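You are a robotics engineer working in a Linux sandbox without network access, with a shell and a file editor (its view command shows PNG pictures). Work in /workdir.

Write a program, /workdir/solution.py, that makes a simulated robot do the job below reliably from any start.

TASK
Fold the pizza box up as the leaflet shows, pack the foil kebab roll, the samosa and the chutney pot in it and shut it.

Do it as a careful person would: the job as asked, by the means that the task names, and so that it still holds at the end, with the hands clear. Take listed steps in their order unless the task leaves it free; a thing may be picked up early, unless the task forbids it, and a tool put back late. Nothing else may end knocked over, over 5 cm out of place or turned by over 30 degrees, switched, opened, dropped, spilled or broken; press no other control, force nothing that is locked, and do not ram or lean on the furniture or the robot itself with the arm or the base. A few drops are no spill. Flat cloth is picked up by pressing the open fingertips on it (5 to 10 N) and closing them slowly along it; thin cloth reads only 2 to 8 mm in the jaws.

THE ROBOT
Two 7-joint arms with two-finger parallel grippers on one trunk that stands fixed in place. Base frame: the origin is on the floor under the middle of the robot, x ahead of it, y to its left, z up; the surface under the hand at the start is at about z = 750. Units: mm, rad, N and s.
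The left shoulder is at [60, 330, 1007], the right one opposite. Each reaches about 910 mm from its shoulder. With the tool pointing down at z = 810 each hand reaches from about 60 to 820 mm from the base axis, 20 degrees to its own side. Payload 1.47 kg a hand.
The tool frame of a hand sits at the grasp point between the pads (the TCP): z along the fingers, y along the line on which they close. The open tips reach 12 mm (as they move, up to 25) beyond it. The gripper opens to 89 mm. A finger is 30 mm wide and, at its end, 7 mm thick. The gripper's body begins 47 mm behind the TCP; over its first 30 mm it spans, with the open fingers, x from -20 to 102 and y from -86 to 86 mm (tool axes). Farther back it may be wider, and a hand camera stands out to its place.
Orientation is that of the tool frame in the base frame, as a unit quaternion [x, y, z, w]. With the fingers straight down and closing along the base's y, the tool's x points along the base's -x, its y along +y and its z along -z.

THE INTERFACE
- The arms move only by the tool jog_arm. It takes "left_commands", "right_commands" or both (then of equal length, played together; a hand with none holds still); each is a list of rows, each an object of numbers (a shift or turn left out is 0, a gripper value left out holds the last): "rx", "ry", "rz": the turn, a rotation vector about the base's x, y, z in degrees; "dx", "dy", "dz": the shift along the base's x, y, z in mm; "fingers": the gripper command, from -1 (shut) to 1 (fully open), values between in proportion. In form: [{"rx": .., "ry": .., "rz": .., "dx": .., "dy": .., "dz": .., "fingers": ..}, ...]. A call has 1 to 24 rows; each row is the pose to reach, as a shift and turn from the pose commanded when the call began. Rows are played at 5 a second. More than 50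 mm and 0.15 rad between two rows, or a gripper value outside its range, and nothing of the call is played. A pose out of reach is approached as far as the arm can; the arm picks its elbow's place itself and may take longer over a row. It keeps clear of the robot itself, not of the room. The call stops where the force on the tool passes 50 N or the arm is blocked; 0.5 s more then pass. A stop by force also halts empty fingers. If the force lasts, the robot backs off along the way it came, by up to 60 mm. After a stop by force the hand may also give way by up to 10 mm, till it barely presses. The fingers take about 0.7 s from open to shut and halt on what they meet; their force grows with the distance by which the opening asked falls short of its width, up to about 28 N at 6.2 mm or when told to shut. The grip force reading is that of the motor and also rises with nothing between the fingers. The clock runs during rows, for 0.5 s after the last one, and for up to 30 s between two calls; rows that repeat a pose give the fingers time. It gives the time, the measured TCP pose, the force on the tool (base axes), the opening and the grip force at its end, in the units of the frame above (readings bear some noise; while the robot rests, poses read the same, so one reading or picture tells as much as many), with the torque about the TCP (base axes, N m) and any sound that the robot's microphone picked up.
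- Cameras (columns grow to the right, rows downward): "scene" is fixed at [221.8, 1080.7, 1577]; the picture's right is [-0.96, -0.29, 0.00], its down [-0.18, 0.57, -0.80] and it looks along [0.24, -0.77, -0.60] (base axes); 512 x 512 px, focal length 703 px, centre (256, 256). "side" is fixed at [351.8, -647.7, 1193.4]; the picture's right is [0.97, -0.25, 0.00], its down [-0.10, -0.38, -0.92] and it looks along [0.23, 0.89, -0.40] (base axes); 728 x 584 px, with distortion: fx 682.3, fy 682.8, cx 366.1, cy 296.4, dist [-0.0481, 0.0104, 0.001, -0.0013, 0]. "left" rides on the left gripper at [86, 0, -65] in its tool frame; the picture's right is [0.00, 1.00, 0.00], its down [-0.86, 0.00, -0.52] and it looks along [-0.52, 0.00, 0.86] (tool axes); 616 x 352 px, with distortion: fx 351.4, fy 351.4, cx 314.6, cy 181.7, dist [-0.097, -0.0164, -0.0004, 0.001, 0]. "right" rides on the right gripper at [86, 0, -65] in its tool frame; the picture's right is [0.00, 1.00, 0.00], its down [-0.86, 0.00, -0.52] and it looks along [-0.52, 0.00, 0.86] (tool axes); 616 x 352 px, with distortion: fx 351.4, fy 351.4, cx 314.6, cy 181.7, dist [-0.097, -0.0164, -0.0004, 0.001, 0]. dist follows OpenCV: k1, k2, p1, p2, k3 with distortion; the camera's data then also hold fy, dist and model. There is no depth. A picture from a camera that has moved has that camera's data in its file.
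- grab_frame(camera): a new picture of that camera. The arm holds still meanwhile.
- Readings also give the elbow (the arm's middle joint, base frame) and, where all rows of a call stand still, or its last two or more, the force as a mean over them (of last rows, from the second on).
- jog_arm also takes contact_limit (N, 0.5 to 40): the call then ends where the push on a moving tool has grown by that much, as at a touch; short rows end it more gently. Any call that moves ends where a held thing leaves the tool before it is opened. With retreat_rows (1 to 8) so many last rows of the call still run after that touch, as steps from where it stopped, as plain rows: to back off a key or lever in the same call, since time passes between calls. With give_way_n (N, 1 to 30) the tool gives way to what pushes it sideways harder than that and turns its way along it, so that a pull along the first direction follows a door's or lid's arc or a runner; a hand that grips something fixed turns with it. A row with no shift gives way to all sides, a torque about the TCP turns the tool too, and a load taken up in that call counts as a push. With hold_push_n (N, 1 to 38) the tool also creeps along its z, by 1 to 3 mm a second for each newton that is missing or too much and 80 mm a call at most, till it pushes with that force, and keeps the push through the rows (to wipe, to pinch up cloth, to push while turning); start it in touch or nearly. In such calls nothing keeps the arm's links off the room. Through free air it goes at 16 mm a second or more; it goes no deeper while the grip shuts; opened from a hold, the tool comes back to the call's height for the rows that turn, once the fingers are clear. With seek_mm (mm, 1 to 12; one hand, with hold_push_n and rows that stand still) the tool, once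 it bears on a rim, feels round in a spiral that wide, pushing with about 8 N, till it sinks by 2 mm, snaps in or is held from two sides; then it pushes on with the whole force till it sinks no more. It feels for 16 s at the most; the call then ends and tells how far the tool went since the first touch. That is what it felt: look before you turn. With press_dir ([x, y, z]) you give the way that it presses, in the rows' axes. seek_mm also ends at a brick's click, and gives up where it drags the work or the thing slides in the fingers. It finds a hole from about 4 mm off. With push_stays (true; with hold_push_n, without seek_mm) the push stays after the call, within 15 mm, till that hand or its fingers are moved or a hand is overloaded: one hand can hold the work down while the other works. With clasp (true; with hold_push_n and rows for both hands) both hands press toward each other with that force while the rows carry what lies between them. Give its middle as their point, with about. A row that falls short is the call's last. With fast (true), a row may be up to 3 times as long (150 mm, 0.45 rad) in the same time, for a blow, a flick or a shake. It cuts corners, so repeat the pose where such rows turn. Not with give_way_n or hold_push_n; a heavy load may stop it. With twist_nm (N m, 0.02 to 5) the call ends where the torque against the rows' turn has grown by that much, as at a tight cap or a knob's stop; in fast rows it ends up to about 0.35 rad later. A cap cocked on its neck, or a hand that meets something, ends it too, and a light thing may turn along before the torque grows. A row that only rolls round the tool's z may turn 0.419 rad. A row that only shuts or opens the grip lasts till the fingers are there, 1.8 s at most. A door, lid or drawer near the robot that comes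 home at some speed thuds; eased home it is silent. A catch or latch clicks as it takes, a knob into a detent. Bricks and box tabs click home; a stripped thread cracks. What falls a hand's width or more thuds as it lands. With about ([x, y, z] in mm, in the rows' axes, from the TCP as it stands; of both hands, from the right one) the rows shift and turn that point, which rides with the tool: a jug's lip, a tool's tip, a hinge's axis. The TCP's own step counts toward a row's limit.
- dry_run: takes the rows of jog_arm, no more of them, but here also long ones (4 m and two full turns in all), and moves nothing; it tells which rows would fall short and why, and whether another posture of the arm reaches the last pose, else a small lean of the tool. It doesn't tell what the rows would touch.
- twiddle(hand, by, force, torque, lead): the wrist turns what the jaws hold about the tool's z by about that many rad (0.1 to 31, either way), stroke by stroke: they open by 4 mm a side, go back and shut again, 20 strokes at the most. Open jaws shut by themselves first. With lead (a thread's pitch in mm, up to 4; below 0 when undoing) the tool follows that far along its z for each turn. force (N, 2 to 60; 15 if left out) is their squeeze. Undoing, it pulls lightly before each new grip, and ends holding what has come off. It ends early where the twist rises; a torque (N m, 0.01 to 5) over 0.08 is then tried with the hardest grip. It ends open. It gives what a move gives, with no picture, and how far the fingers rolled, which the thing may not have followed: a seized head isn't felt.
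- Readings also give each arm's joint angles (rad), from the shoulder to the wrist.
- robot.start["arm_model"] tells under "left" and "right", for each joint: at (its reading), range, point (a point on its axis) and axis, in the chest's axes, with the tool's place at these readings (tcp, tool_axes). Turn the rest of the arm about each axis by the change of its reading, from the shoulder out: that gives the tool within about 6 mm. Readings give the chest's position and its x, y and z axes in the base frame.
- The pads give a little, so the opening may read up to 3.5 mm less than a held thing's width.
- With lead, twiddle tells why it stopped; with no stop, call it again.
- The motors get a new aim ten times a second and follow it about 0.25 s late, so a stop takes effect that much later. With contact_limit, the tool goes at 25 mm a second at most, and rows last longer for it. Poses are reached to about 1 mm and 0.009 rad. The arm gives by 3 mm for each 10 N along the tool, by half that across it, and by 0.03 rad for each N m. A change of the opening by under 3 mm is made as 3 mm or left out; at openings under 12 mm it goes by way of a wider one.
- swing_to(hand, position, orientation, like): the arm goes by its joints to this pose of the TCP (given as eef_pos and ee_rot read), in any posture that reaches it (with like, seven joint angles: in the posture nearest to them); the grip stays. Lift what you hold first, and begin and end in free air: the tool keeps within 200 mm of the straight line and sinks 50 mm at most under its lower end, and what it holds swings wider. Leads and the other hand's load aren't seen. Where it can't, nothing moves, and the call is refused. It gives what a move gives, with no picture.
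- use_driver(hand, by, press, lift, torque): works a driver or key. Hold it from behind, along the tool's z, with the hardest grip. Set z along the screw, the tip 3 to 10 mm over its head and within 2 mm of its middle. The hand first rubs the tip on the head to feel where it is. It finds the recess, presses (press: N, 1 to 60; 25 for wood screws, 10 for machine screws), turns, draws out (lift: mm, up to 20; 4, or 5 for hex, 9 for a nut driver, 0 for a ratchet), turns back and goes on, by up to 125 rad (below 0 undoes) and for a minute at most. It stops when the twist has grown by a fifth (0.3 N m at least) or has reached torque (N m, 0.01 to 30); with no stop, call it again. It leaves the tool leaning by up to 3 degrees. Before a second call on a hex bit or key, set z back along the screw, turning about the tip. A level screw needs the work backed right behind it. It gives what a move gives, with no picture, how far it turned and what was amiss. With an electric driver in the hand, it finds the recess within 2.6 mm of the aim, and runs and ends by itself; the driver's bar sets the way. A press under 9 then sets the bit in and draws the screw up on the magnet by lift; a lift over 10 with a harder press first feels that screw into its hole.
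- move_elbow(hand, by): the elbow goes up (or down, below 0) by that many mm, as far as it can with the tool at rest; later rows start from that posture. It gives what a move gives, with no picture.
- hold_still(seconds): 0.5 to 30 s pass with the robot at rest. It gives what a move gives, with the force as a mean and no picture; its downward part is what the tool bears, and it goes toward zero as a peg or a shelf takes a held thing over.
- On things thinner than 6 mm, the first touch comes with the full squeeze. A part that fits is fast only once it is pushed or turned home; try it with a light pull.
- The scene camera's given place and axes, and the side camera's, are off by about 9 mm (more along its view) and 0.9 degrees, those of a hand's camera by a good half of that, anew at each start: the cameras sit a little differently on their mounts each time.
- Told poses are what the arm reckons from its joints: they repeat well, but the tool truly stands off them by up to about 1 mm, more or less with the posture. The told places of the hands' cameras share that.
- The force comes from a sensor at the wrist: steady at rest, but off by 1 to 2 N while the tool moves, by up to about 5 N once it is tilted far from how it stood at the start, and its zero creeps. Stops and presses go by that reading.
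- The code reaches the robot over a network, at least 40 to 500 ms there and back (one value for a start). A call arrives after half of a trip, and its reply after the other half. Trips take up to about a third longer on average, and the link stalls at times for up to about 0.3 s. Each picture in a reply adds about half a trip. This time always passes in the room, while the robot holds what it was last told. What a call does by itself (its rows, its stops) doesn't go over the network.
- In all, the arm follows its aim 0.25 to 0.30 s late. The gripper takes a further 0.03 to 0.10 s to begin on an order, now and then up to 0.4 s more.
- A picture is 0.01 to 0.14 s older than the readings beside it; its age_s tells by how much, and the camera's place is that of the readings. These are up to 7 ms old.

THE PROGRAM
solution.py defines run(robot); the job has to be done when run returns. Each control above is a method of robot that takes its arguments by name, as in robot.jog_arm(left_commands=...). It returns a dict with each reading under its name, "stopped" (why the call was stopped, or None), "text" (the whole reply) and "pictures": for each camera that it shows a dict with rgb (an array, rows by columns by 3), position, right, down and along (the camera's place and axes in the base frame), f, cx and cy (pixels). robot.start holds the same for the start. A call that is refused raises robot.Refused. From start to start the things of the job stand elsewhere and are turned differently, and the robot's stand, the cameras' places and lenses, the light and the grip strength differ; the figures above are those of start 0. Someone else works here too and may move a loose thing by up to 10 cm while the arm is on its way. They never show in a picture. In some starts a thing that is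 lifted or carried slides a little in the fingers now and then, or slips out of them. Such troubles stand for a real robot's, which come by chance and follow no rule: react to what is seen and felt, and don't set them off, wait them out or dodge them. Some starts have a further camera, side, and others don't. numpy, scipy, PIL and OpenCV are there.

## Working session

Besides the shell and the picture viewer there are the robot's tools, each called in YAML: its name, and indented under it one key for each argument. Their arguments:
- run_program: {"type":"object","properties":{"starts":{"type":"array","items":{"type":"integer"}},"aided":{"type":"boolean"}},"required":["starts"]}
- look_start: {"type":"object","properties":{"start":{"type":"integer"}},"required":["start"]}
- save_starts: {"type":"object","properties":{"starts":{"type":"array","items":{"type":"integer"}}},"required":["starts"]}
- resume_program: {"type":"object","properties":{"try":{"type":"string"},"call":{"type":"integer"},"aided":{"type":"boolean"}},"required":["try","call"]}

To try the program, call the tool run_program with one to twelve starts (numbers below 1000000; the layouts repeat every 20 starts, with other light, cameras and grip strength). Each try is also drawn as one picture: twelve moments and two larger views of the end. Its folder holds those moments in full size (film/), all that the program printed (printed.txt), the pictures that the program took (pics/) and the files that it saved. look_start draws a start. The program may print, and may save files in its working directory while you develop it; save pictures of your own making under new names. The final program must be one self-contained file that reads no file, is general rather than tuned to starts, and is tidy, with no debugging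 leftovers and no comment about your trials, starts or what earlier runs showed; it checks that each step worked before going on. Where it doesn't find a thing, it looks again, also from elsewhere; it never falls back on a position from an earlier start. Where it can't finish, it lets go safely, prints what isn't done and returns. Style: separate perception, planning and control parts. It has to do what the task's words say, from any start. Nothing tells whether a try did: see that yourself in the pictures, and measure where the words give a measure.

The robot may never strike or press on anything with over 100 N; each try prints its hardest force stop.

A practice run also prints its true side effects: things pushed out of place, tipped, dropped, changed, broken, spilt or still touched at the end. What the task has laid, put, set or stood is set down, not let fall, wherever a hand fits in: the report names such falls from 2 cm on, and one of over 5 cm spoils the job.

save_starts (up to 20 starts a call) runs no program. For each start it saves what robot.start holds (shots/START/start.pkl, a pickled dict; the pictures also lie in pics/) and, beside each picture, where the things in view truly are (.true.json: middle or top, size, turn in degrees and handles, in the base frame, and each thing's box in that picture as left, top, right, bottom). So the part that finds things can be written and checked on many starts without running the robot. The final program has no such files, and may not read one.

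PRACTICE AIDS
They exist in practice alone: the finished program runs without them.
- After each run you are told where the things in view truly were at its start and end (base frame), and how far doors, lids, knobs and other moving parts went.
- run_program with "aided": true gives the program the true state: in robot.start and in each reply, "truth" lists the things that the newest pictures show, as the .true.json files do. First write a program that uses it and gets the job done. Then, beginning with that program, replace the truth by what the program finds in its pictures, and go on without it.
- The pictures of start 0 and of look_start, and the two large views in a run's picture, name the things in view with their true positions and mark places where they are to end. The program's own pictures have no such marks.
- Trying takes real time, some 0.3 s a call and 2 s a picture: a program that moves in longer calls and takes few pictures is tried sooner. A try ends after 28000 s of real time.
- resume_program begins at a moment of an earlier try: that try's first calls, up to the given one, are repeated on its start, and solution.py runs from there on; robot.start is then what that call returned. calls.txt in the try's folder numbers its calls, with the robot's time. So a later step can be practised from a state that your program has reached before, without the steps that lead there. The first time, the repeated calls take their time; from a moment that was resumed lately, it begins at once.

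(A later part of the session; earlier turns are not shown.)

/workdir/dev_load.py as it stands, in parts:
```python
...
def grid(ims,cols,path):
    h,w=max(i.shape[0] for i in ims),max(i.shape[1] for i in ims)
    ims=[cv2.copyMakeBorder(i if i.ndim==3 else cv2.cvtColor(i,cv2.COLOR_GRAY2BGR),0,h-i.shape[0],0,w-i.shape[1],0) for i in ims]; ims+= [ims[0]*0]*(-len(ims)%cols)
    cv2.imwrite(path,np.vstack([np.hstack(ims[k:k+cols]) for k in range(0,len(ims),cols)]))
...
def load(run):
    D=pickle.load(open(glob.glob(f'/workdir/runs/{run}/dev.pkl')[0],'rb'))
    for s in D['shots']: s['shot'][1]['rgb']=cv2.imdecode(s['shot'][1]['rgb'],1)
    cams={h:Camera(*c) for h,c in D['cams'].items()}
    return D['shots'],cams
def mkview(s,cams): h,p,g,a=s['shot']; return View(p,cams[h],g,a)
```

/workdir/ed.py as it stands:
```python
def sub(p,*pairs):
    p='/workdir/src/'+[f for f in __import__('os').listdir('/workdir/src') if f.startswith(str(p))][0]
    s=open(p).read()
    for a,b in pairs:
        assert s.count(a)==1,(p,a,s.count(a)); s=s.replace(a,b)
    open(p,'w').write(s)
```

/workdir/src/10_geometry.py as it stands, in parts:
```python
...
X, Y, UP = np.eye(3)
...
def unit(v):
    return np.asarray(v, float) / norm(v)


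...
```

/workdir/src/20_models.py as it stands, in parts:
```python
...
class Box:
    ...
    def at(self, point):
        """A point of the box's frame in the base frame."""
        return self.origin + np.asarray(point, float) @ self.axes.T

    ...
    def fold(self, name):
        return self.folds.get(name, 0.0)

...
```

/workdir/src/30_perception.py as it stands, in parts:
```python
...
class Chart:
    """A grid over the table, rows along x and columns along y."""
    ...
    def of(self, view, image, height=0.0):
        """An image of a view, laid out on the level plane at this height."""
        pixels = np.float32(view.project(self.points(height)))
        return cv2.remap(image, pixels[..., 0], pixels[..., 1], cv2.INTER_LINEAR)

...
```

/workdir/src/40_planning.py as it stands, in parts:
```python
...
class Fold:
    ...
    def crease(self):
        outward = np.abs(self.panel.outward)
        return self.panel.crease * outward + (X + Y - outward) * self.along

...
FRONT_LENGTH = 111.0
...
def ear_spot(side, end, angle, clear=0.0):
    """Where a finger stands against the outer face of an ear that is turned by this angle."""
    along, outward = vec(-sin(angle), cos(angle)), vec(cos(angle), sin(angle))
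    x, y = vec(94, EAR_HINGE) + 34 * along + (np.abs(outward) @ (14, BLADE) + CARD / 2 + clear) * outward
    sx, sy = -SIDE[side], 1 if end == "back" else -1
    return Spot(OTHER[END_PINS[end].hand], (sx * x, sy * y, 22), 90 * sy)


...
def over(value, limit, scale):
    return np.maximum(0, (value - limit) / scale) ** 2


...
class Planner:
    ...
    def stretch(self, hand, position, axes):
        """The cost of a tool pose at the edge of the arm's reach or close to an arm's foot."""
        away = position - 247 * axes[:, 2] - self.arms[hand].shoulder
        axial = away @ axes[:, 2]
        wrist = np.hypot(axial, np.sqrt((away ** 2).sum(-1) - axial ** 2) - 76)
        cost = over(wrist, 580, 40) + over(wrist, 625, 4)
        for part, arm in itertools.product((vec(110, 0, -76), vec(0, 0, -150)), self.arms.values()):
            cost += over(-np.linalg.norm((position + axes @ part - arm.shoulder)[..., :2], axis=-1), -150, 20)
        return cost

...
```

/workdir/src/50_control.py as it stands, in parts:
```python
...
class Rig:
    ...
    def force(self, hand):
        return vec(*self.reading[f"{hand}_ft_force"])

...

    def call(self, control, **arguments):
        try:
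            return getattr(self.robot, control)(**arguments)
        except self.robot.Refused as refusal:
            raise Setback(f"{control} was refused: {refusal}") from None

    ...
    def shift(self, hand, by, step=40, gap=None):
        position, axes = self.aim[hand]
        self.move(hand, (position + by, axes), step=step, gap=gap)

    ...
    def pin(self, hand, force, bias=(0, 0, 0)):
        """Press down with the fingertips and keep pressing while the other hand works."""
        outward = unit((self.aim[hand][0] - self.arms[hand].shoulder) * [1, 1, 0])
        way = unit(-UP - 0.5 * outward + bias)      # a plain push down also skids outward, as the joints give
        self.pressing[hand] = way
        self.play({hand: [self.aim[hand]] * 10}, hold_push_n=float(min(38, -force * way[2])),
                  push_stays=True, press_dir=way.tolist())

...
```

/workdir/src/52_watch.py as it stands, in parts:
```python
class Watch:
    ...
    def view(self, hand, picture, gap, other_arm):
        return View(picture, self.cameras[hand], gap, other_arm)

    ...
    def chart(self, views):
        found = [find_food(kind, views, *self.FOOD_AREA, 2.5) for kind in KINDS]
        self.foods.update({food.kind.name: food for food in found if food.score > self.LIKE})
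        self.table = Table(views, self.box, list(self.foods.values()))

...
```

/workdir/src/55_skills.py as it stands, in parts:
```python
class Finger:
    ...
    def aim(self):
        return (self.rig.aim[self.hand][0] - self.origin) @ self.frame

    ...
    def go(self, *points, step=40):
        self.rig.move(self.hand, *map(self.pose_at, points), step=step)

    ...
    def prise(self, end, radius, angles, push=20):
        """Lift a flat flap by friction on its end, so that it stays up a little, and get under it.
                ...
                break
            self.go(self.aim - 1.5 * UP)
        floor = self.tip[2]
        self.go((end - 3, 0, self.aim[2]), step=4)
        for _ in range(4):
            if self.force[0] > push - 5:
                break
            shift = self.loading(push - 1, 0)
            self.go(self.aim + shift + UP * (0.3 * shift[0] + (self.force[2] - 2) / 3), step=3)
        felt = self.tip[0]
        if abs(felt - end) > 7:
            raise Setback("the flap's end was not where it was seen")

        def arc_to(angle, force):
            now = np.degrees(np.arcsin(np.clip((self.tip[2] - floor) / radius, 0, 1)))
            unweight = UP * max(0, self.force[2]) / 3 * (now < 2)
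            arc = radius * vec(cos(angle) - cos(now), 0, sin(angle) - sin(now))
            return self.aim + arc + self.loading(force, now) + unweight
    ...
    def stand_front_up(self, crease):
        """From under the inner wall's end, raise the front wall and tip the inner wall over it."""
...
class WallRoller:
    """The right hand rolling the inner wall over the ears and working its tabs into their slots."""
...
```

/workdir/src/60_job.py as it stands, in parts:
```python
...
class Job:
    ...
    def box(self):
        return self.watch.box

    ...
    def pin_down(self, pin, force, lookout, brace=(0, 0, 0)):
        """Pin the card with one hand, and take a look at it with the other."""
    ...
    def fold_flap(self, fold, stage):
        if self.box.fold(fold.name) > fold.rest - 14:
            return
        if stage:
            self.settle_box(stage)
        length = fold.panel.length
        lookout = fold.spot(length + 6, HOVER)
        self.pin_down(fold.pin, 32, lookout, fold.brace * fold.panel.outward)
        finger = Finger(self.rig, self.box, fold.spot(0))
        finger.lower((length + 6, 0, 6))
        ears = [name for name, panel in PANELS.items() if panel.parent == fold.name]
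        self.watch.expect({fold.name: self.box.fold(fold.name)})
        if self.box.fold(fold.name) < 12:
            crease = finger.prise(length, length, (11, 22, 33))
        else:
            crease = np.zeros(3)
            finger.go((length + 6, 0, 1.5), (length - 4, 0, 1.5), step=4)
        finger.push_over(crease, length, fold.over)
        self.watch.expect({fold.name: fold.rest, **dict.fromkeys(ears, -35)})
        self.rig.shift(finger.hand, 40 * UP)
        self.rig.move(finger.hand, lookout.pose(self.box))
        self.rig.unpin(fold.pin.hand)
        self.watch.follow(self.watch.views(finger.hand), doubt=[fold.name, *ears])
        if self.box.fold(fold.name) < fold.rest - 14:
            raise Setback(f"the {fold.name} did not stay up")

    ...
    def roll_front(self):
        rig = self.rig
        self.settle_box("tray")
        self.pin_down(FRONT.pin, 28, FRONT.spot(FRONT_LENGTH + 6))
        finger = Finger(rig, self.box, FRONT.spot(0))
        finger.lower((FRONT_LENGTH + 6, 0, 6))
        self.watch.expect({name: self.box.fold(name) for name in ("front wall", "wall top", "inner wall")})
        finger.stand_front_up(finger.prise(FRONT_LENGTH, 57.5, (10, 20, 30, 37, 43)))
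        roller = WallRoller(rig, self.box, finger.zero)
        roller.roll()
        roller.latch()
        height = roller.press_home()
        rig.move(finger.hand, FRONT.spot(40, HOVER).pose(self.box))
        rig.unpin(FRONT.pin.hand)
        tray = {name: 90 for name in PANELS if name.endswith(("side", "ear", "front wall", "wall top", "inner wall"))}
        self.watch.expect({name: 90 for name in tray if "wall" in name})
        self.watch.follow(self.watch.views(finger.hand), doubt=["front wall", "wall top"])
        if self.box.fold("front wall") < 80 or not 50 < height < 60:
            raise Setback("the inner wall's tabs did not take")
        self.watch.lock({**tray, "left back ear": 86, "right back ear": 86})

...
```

```bash
cd /workdir && python3 - <<'E'
from ed import sub
sub(55,('''            self.go(self.aim + shift + UP * (0.3 * shift[0] + (self.force[2] - 2) / 3), step=3)
''','''            sink = 0.33 * (self.frame @ shift) @ self.rig.outward(self.hand)
            self.go(self.aim + shift + UP * (sink + (self.force[2] - 2) / 3), step=3)
'''))
sub(50,('''        outward = unit((self.aim[hand][0] - self.arms[hand].shoulder) * [1, 1, 0])
        way = unit(-UP - 0.5 * outward + bias)      # a plain push down also skids outward, as the joints give
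''','''        way = unit(-UP - 0.5 * self.outward(hand) + bias)
'''),('''    def call(self''','''    def outward(self, hand):
        """The level way from the shoulder. As the joints give, a push down skids this way, and the reverse."""
        return unit((self.aim[hand][0] - self.arms[hand].shoulder) * [1, 1, 0])

    def call(self'''))
sub(40,('+ 34 * along +','+ 37 * along +'),('(sx * x, sy * y, 22)','(sx * x, sy * y, 9)'),
 ('cost = over(wrist, 580, 40) + over(wrist, 625, 4)','cost = over(wrist, 580, 40) + over(wrist, 625, 4) + over(-wrist, -210, 20)'))
sub(60,('''        finger.stand_front_up(finger.prise(FRONT_LENGTH, 57.5, (10, 20, 30, 37, 43)))
        roller = WallRoller(rig, self.box, finger.zero)
''','''        crease = finger.prise(FRONT_LENGTH, 57.5, (10, 20, 30, 37, 43))
        finger.stand_front_up(crease)
        x, y, _ = self.box.at(-Y * (crease[0] + 0.8))
        roller = WallRoller(rig, replace(self.box, x=x, y=y), finger.zero)
'''),('self.pin_down(fold.pin, 32,','self.pin_down(fold.pin, 30,'))
E
cat > t6.py <<'E'
from dev_load import *
ims=[]
def crinkle(chart,view,h):
    light=chart.of(view,view.light,h); g=cv2.GaussianBlur(light,(0,0),1/chart.cell)
    gx,gy=np.gradient(g,chart.cell); B=lambda a:cv2.GaussianBlur(a,(0,0),4/chart.cell)
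    a,b,c=B(gx*gx),B(gy*gy),B(gx*gy)
    return np.sqrt(np.maximum((a+b)/2-np.hypot((a-b)/2,c),0))
for run in ('053_start5','053_start14','053_start18'):
    S,cams=load(run); V=[mkview(s,cams) for s in S[:8]]; ch=Chart((560,-330),(900,330),1.5)
    for v in V[4:5]+V[5:6]+V[7:8]:
        m=ch.of(v,cv2.erode(v.seen,np.ones((9,9))),24)
        ims.append(np.vstack([np.uint8(np.clip(np.exp(ch.of(v,v.light,24))*1.2*m,0,255))[::-1,::-1][:170],np.uint8(np.clip(crinkle(ch,v,24)*m*8000,0,255))[::-1,::-1][:170]]))
grid(ims,3,'v/a.png')
E
python3 t6.py
```

```text
(no output)
```

View /workdir/v/a.png

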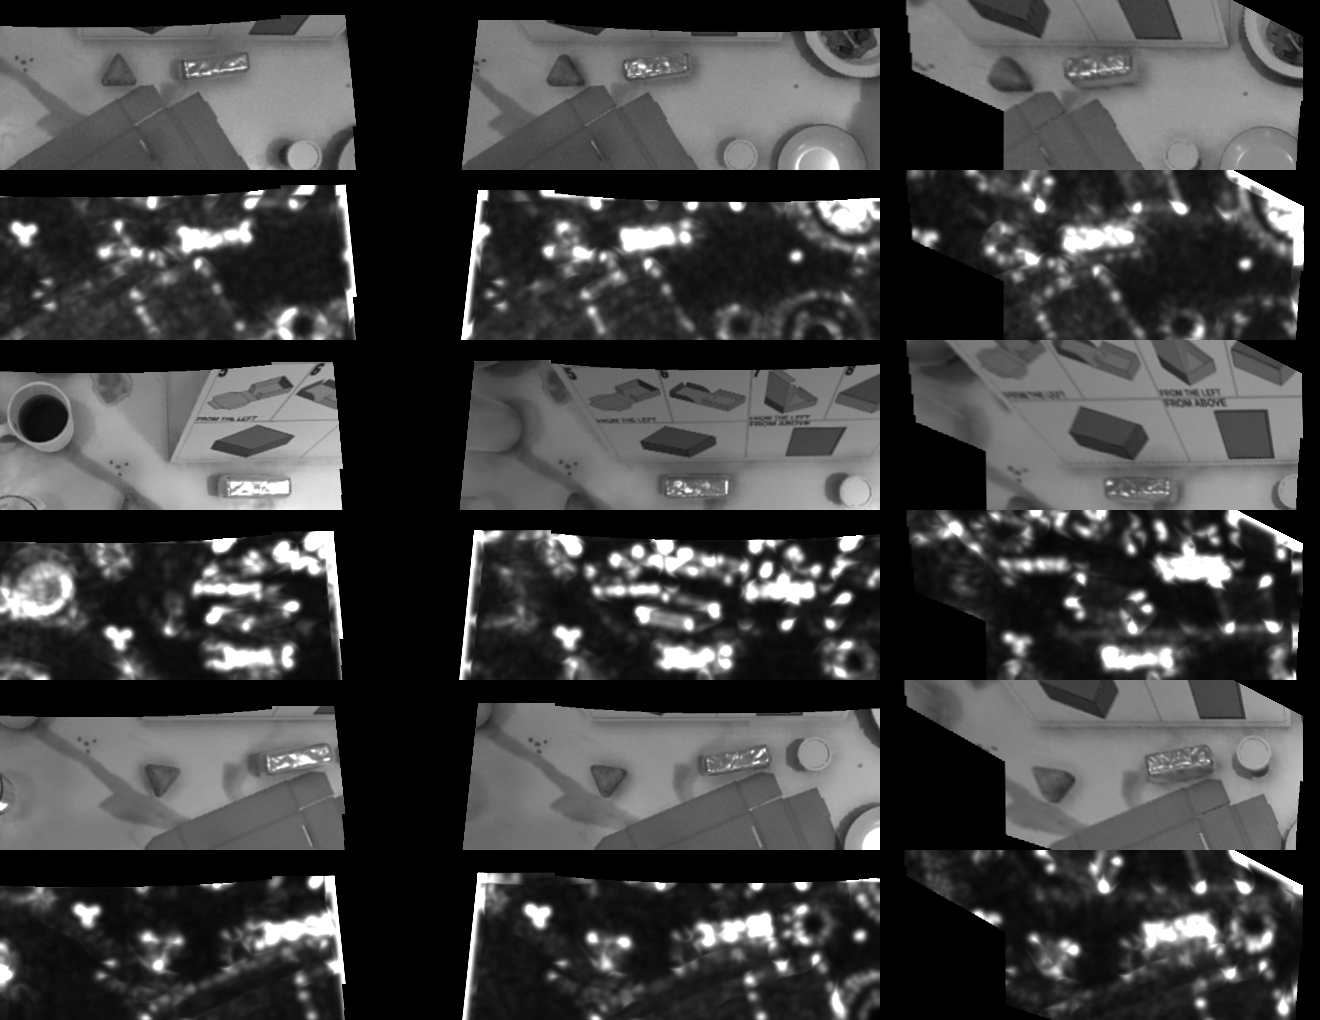

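```bash
cd /workdir && ls && wc -l src/*.py
```

```text
build.py
dev_base.py
dev_flap.py
dev_load.py
dev_tail.py
ed.py
exp.py
exp_028.py
exp_043.py
kin.py
mont.py
pics
plan20.py
runs
shots
solution.py
src
start0
t.py
t2.py
t3.py
t4.py
t5.py
t6.py
util.py
v
   86 src/10_geometry.py
  227 src/20_models.py
  245 src/30_perception.py
  133 src/35_table.py
  253 src/40_planning.py
  174 src/50_control.py
   90 src/52_watch.py
  230 src/55_skills.py
  303 src/60_job.py
 1741 total
```

```bash
cd /workdir && cat src/00*.py 2>/dev/null; cat src/10_geometry.py src/20_models.py
```

```text
"""Fold a pizza box from its flat blank, pack three foods in it and shut it.

Parts, in order: geometry, models (box, gripper, arms), perception, planning, control, the job.
Lengths are in mm, forces in N and angles in degrees, but for the arms' joints (rad).
"""
import itertools
from contextlib import suppress
from dataclasses import dataclass, field, replace
from functools import partial

import cv2
import numpy as np
from scipy import ndimage
from scipy.spatial import cKDTree
from scipy.spatial.transform import Rotation

# ======================================================================================
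# Geometry
# ======================================================================================

TABLE = 750.0
X, Y, UP = np.eye(3)
HANDS = ("left", "right")
SIDE = {"left": 1, "right": -1}
OTHER = {"left": "right", "right": "left"}


class Setback(Exception):
    """A step did not go as it should."""


def vec(*values):
    return np.array(values, float)


def norm(v):
    return float(np.linalg.norm(v))


def unit(v):
    return np.asarray(v, float) / norm(v)


def sin(degrees):
    return np.sin(np.radians(degrees))


def cos(degrees):
    return np.cos(np.radians(degrees))


def bearing(x, y):
    return float(np.degrees(np.arctan2(y, x)))


def wrap(degrees, period=360):
    return (degrees + period / 2) % period - period / 2


def turn(axis, degrees):
    return Rotation.from_rotvec(unit(axis) * degrees, degrees=True).as_matrix()


def turn_between(first, second):
    """The rotation vector (rad) that takes the first axes into the second."""
    return Rotation.from_matrix(second @ first.T).as_rotvec()


def along_outline(corners, spacing):
    """Evenly spread points on a closed, anticlockwise outline, and its outward normals there."""
    points, normals = [], []
    for a, b in zip(corners, np.roll(corners, -1, 0)):
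        count = max(1, round(norm(b - a) / spacing))
        points += [a + (b - a) * (i + 0.5) / count for i in range(count)]
        normals += [np.cross(unit(b - a), UP)] * count
    return np.array(points), np.array(normals)


def inside(corners, points):
    """Which of the points lie within a polygon (even-odd rule, first two coordinates)."""
    x, y = points[..., 0, None], points[..., 1, None]
    a, b = corners, np.roll(corners, -1, 0)
    spans = (a[:, 1] > y) != (b[:, 1] > y)
    left_of = ((b[:, 0] - a[:, 0]) * (y - a[:, 1]) > (b[:, 1] - a[:, 1]) * (x - a[:, 0]))
    return (spans & (left_of == (b[:, 1] > a[:, 1]))).sum(-1) % 2 == 1


# ======================================================================================
# Models
# ======================================================================================
# The box's own frame has its origin on the table under the middle of the base, x toward
# the right side and y toward the lid.

CARD = 3.0
SIDE_HINGE, END_HINGE, WALL = 91.5, 96.5, 53.0
EAR_HINGE, LID_HINGE, WING_HINGE, FLAP_HINGE = 93.3, 149.2, 87.0, 332.3


class Panel:
    """One panel of the blank: its flat outline and the crease on which it hangs."""

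    def __init__(self, parent, crease, outward, outline):
        self.parent = parent
        self.crease = vec(*crease, CARD / 2)
        self.outward = vec(*outward, 0)
        corners = np.array([(x, y, CARD / 2) for x, y in outline])
        anticlockwise = np.cross(corners, np.roll(corners, -1, 0))[:, 2].sum() > 0
        self.corners = corners if anticlockwise else corners[::-1]
        self.length = float(((corners - self.crease) @ self.outward).max())
        self.rim, self.rim_normals = along_outline(self.corners, 5)
        self.outline = np.vstack([np.linspace(a, b, 12, endpoint=False)
                                  for a, b in zip(self.corners, np.roll(self.corners, -1, 0))])
        low, high = corners.min(0) + 3, corners.max(0) - 2
        grid = np.array([(x, y, CARD / 2) for x in np.arange(low[0], high[0], 9)
                         for y in np.arange(low[1], high[1], 9)])
        self.face = grid[inside(corners, grid)]


def make_panels():
    def both(half):
        return half + [(-x, y) for x, y in reversed(half)]

    panels = {
        "base": Panel(None, (0, 0), (0, 1), both([(SIDE_HINGE, -END_HINGE), (SIDE_HINGE, END_HINGE)])),
        "front wall": Panel("base", (0, -END_HINGE), (0, -1), both([(93, -END_HINGE), (93, -150)])),
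        "wall top": Panel("front wall", (0, -150), (0, -1), both([(88.5, -150), (88.5, -156.5)])),
        "inner wall": Panel("wall top", (0, -156.5), (0, -1), both(
            [(88.5, -156.5), (86, -207.5), (68, -207.5), (67, -209.5), (34, -209.5), (33, -207.5)])),
        "back wall": Panel("base", (0, END_HINGE), (0, 1), both([(93, END_HINGE), (93, LID_HINGE)])),
        "lid": Panel("back wall", (0, LID_HINGE), (0, 1), both([(88, LID_HINGE), (88, FLAP_HINGE)])),
        "flap": Panel("lid", (0, FLAP_HINGE), (0, 1), both([(82, FLAP_HINGE), (70, 378)])),
    }
    side = [(SIDE_HINGE, -EAR_HINGE), (144.5, -EAR_HINGE), (144.5, EAR_HINGE), (SIDE_HINGE, EAR_HINGE)]
    ear = [(95, EAR_HINGE), (143, EAR_HINGE), (143, 132), (133, 152), (95, 152)]
    wing = [(WING_HINGE, 155), (98, 159.5), (107.5, 167), (115.2, 175.5), (122.5, 186.5), (132.4, 207),
            (132.4, 309.5), (WING_HINGE, 327)]
    for name, sx in (("left", -1), ("right", 1)):
        panels[f"{name} side"] = Panel("base", (sx * SIDE_HINGE, 0), (sx, 0), [(sx * x, y) for x, y in side])
        panels[f"{name} wing"] = Panel("lid", (sx * WING_HINGE, 260), (sx, 0), [(sx * x, y) for x, y in wing])
        for end, sy in (("front", -1), ("back", 1)):
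            panels[f"{name} {end} ear"] = Panel(
                f"{name} side", (sx * 119, sy * EAR_HINGE), (0, sy), [(sx * x, sy * y) for x, y in ear])
    return panels


PANELS = make_panels()


@dataclass
class Box:
    """Where the box lies and how far each of its creases is folded."""
    x: float = 0.0
    y: float = 0.0
    yaw: float = 0.0
    folds: dict = field(default_factory=dict)

    @property
    def origin(self):
        return vec(self.x, self.y, TABLE)

    @property
    def axes(self):
        return turn(UP, self.yaw)

    def at(self, point):
        """A point of the box's frame in the base frame."""
        return self.origin + np.asarray(point, float) @ self.axes.T

    def local(self, point):
        return (point - self.origin) @ self.axes

    def fold(self, name):
        return self.folds.get(name, 0.0)

    def folded(self, folds):
        return replace(self, folds={**self.folds, **folds})

    def frames(self):
        """For each panel, the rotation and shift that take its flat points into the base frame."""
        frames = {None: (self.axes, self.origin)}
        for name, panel in PANELS.items():
            axes, shift = frames[panel.parent]
            hinge = turn(np.cross(panel.outward, UP), self.fold(name))
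            frames[name] = axes @ hinge, shift + axes @ (panel.crease - hinge @ panel.crease)
        del frames[None]
        return frames

    def points(self, part, names=PANELS):
        """The "corners", "rim" or "face" points of the named panels, in the base frame."""
        frames = self.frames()
        return {name: getattr(PANELS[name], part) @ frames[name][0].T + frames[name][1] for name in names}

    def cloud(self, names=PANELS):
        return np.vstack([*self.points("rim", names).values(), *self.points("face", names).values()])

    def apart(self, other):
        """How far the base's corners lie from those of the box at another place."""
        corners = PANELS["base"].corners
        return float(np.linalg.norm(self.at(corners) - other.at(corners), axis=1).max())


BLADE = 15.0        # half the width of a finger
OPEN = 88.8
CAMERA_PLACE = vec(86, 0, -65)
CAMERA_AXES = np.column_stack([Y, unit([-0.856, 0, -0.517]), unit([-0.517, 0, 0.856])])
BALL = np.array([unit(v) for v in itertools.product((-1, 0, 1), repeat=3) if any(v)])


def tip_reach(gap):
    """How far the fingertips reach beyond the TCP at this opening."""
    return float(np.interp(gap, [0, 21.9, 44.7, 66.9, OPEN], [24.1, 25.1, 23.8, 19.3, 12.1]))


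def block(xs, ys, zs):
    return np.array(list(itertools.product(xs, ys, zs)), float)


def finger_blocks(gap, grow=0.0):
    """The corners, in the tool's frame, of blocks that enclose the fingers and their links."""
    tip, face = tip_reach(gap) + grow, gap / 2 - grow
    parts = [(BLADE, 7, 0, 40), (10, 14, 10, 45), (BLADE + 3, 27, 38, 75), (BLADE + 3, 42, 66, 100)]
    return [block((-wide - grow, wide + grow), (side * face, side * (face + thick + 2 * grow)), (tip - near, tip - far))
            for wide, thick, near, far in parts for side in (-1, 1)]


def hand_points(gap):
    """Points on the fingers, the gripper's body and the camera, in the tool's frame."""
    fingers = [block(*(np.linspace(low, high, 3) for low, high in zip(corners.min(0), corners.max(0))))
               for corners in finger_blocks(gap)]
    body = block(np.linspace(-35, 35, 4), np.linspace(-50, 50, 6), (-47, -80))
    camera = block((55, 75, 92, 110), (-21, 0, 21), (-62, -90))
    return np.vstack([*fingers, body, camera])


def pointing_down(heading, lean=0.0):
    """Tool axes with the camera toward the heading, and the hand leaning that way by lean."""
    return turn(UP, heading) @ turn(Y, lean) @ np.diag([1.0, -1, -1])


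def tcp_for(point, axes, gap=0.0, edge=0.0):
    """The TCP that puts the fingertips at the point; edge picks a place across the blade."""
    return point - axes @ vec(edge, 0, tip_reach(gap))


class Arm:
    """Kinematics of one arm, from the model that the robot gives."""

    SWIVELS = (0.6, 0.9, 0.3, 1.2, 0.0, -0.4)    # third joint: the elbow stands outward by choice
    WEIGHTS = vec(1, 1, 1, 200, 200, 200)

    def __init__(self, hand, start):
        model, chest = start["arm_model"][hand], vec(*start["chest position"])
        self.side = SIDE[hand]
        self.home = vec(*model["at"])
        self.limits = np.array(model["range"])
        self.pivots = np.array(model["point"]) + chest
        self.axes = np.array([unit(axis) for axis in model["axis"]])
        self.tcp = model["tcp"] + chest
        self.tool = Rotation.from_matrix(np.transpose(model["tool_axes"])).as_matrix()
        self.shoulder = self.pivots[0]

    def forward(self, joints):
        """The TCP, the tool's axes, and each joint's place and axis."""
        turns = Rotation.from_rotvec(self.axes * (joints - self.home)[:, None]).as_matrix()
        rotation, shift, places, axes = np.eye(3), np.zeros(3), [], []
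        for step, pivot, axis in zip(turns, self.pivots, self.axes):
            places.append(rotation @ pivot + shift)
            axes.append(rotation @ axis)
            shift, rotation = shift + rotation @ (pivot - step @ pivot), rotation @ step
        return rotation @ self.tcp + shift, rotation @ self.tool, np.array(places), np.array(axes)

    def solve(self, position, tool, swivel):
        """Joints for a tool pose with the third joint at swivel, or None."""
        away = position - self.shoulder
        azimuth = np.arctan2(away[1], away[0])
        joints = vec(-self.side * azimuth - swivel, 0.3, swivel, 1.6, 0, 1.3, 0)
        spin = turn_between(self.forward(joints)[1], tool)
        joints[6] = spin @ self.forward(joints)[3][6]
        for _ in range(40):
            tcp, now, places, axes = self.forward(joints)
            error = self.WEIGHTS * np.r_[position - tcp, turn_between(now, tool)]
            if norm(error) < 0.5:
                joints[6] = wrap(joints[6], 2 * np.pi)
                return joints
            jacobian = self.WEIGHTS[:, None] * np.vstack([np.cross(axes, tcp - places).T, axes.T])
            jacobian[:, 2] = 0
            change = jacobian.T @ np.linalg.solve(jacobian @ jacobian.T + 100 * np.eye(6), error)
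            joints += change * min(1, 0.3 / np.abs(change).max())
        return None

    def posture(self, position, tool):
        """Joints for a tool pose that keep clear of the joints' ends, or None."""
        best, most = None, 0.03
        for swivel in self.SWIVELS:
            joints = self.solve(position, tool, swivel)
            if joints is None:
                break
            room = np.minimum(joints - self.limits[:, 0], self.limits[:, 1] - joints).min()
            if room > 0.35:
                return joints
            if room > most:
                best, most = joints, room
        return best

    def spheres(self, joints):
        """Rows of centre and radius of spheres that enclose the arm and its hand."""
        tcp, tool, places, _ = self.forward(joints)
        knots = [*places[[0, 2, 3, 4, 6]], tcp - 85 * tool[:, 2]]
        arm = np.vstack([np.linspace(a, b, 2 + int(norm(b - a) / 30)) for a, b in zip(knots, knots[1:])])
        hand = np.array([(0, 0, 12, 22), (0, 0, -10, 30), (0, 0, -35, 42), (0, 0, -55, 55),
                         (55, 0, -85, 30), (92, 0, -76, 34), (-45, 0, -100, 35)])
        return np.vstack([np.c_[arm, np.full(len(arm), 64)], np.c_[tcp + hand[:, :3] @ tool.T, hand[:, 3]]])
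```

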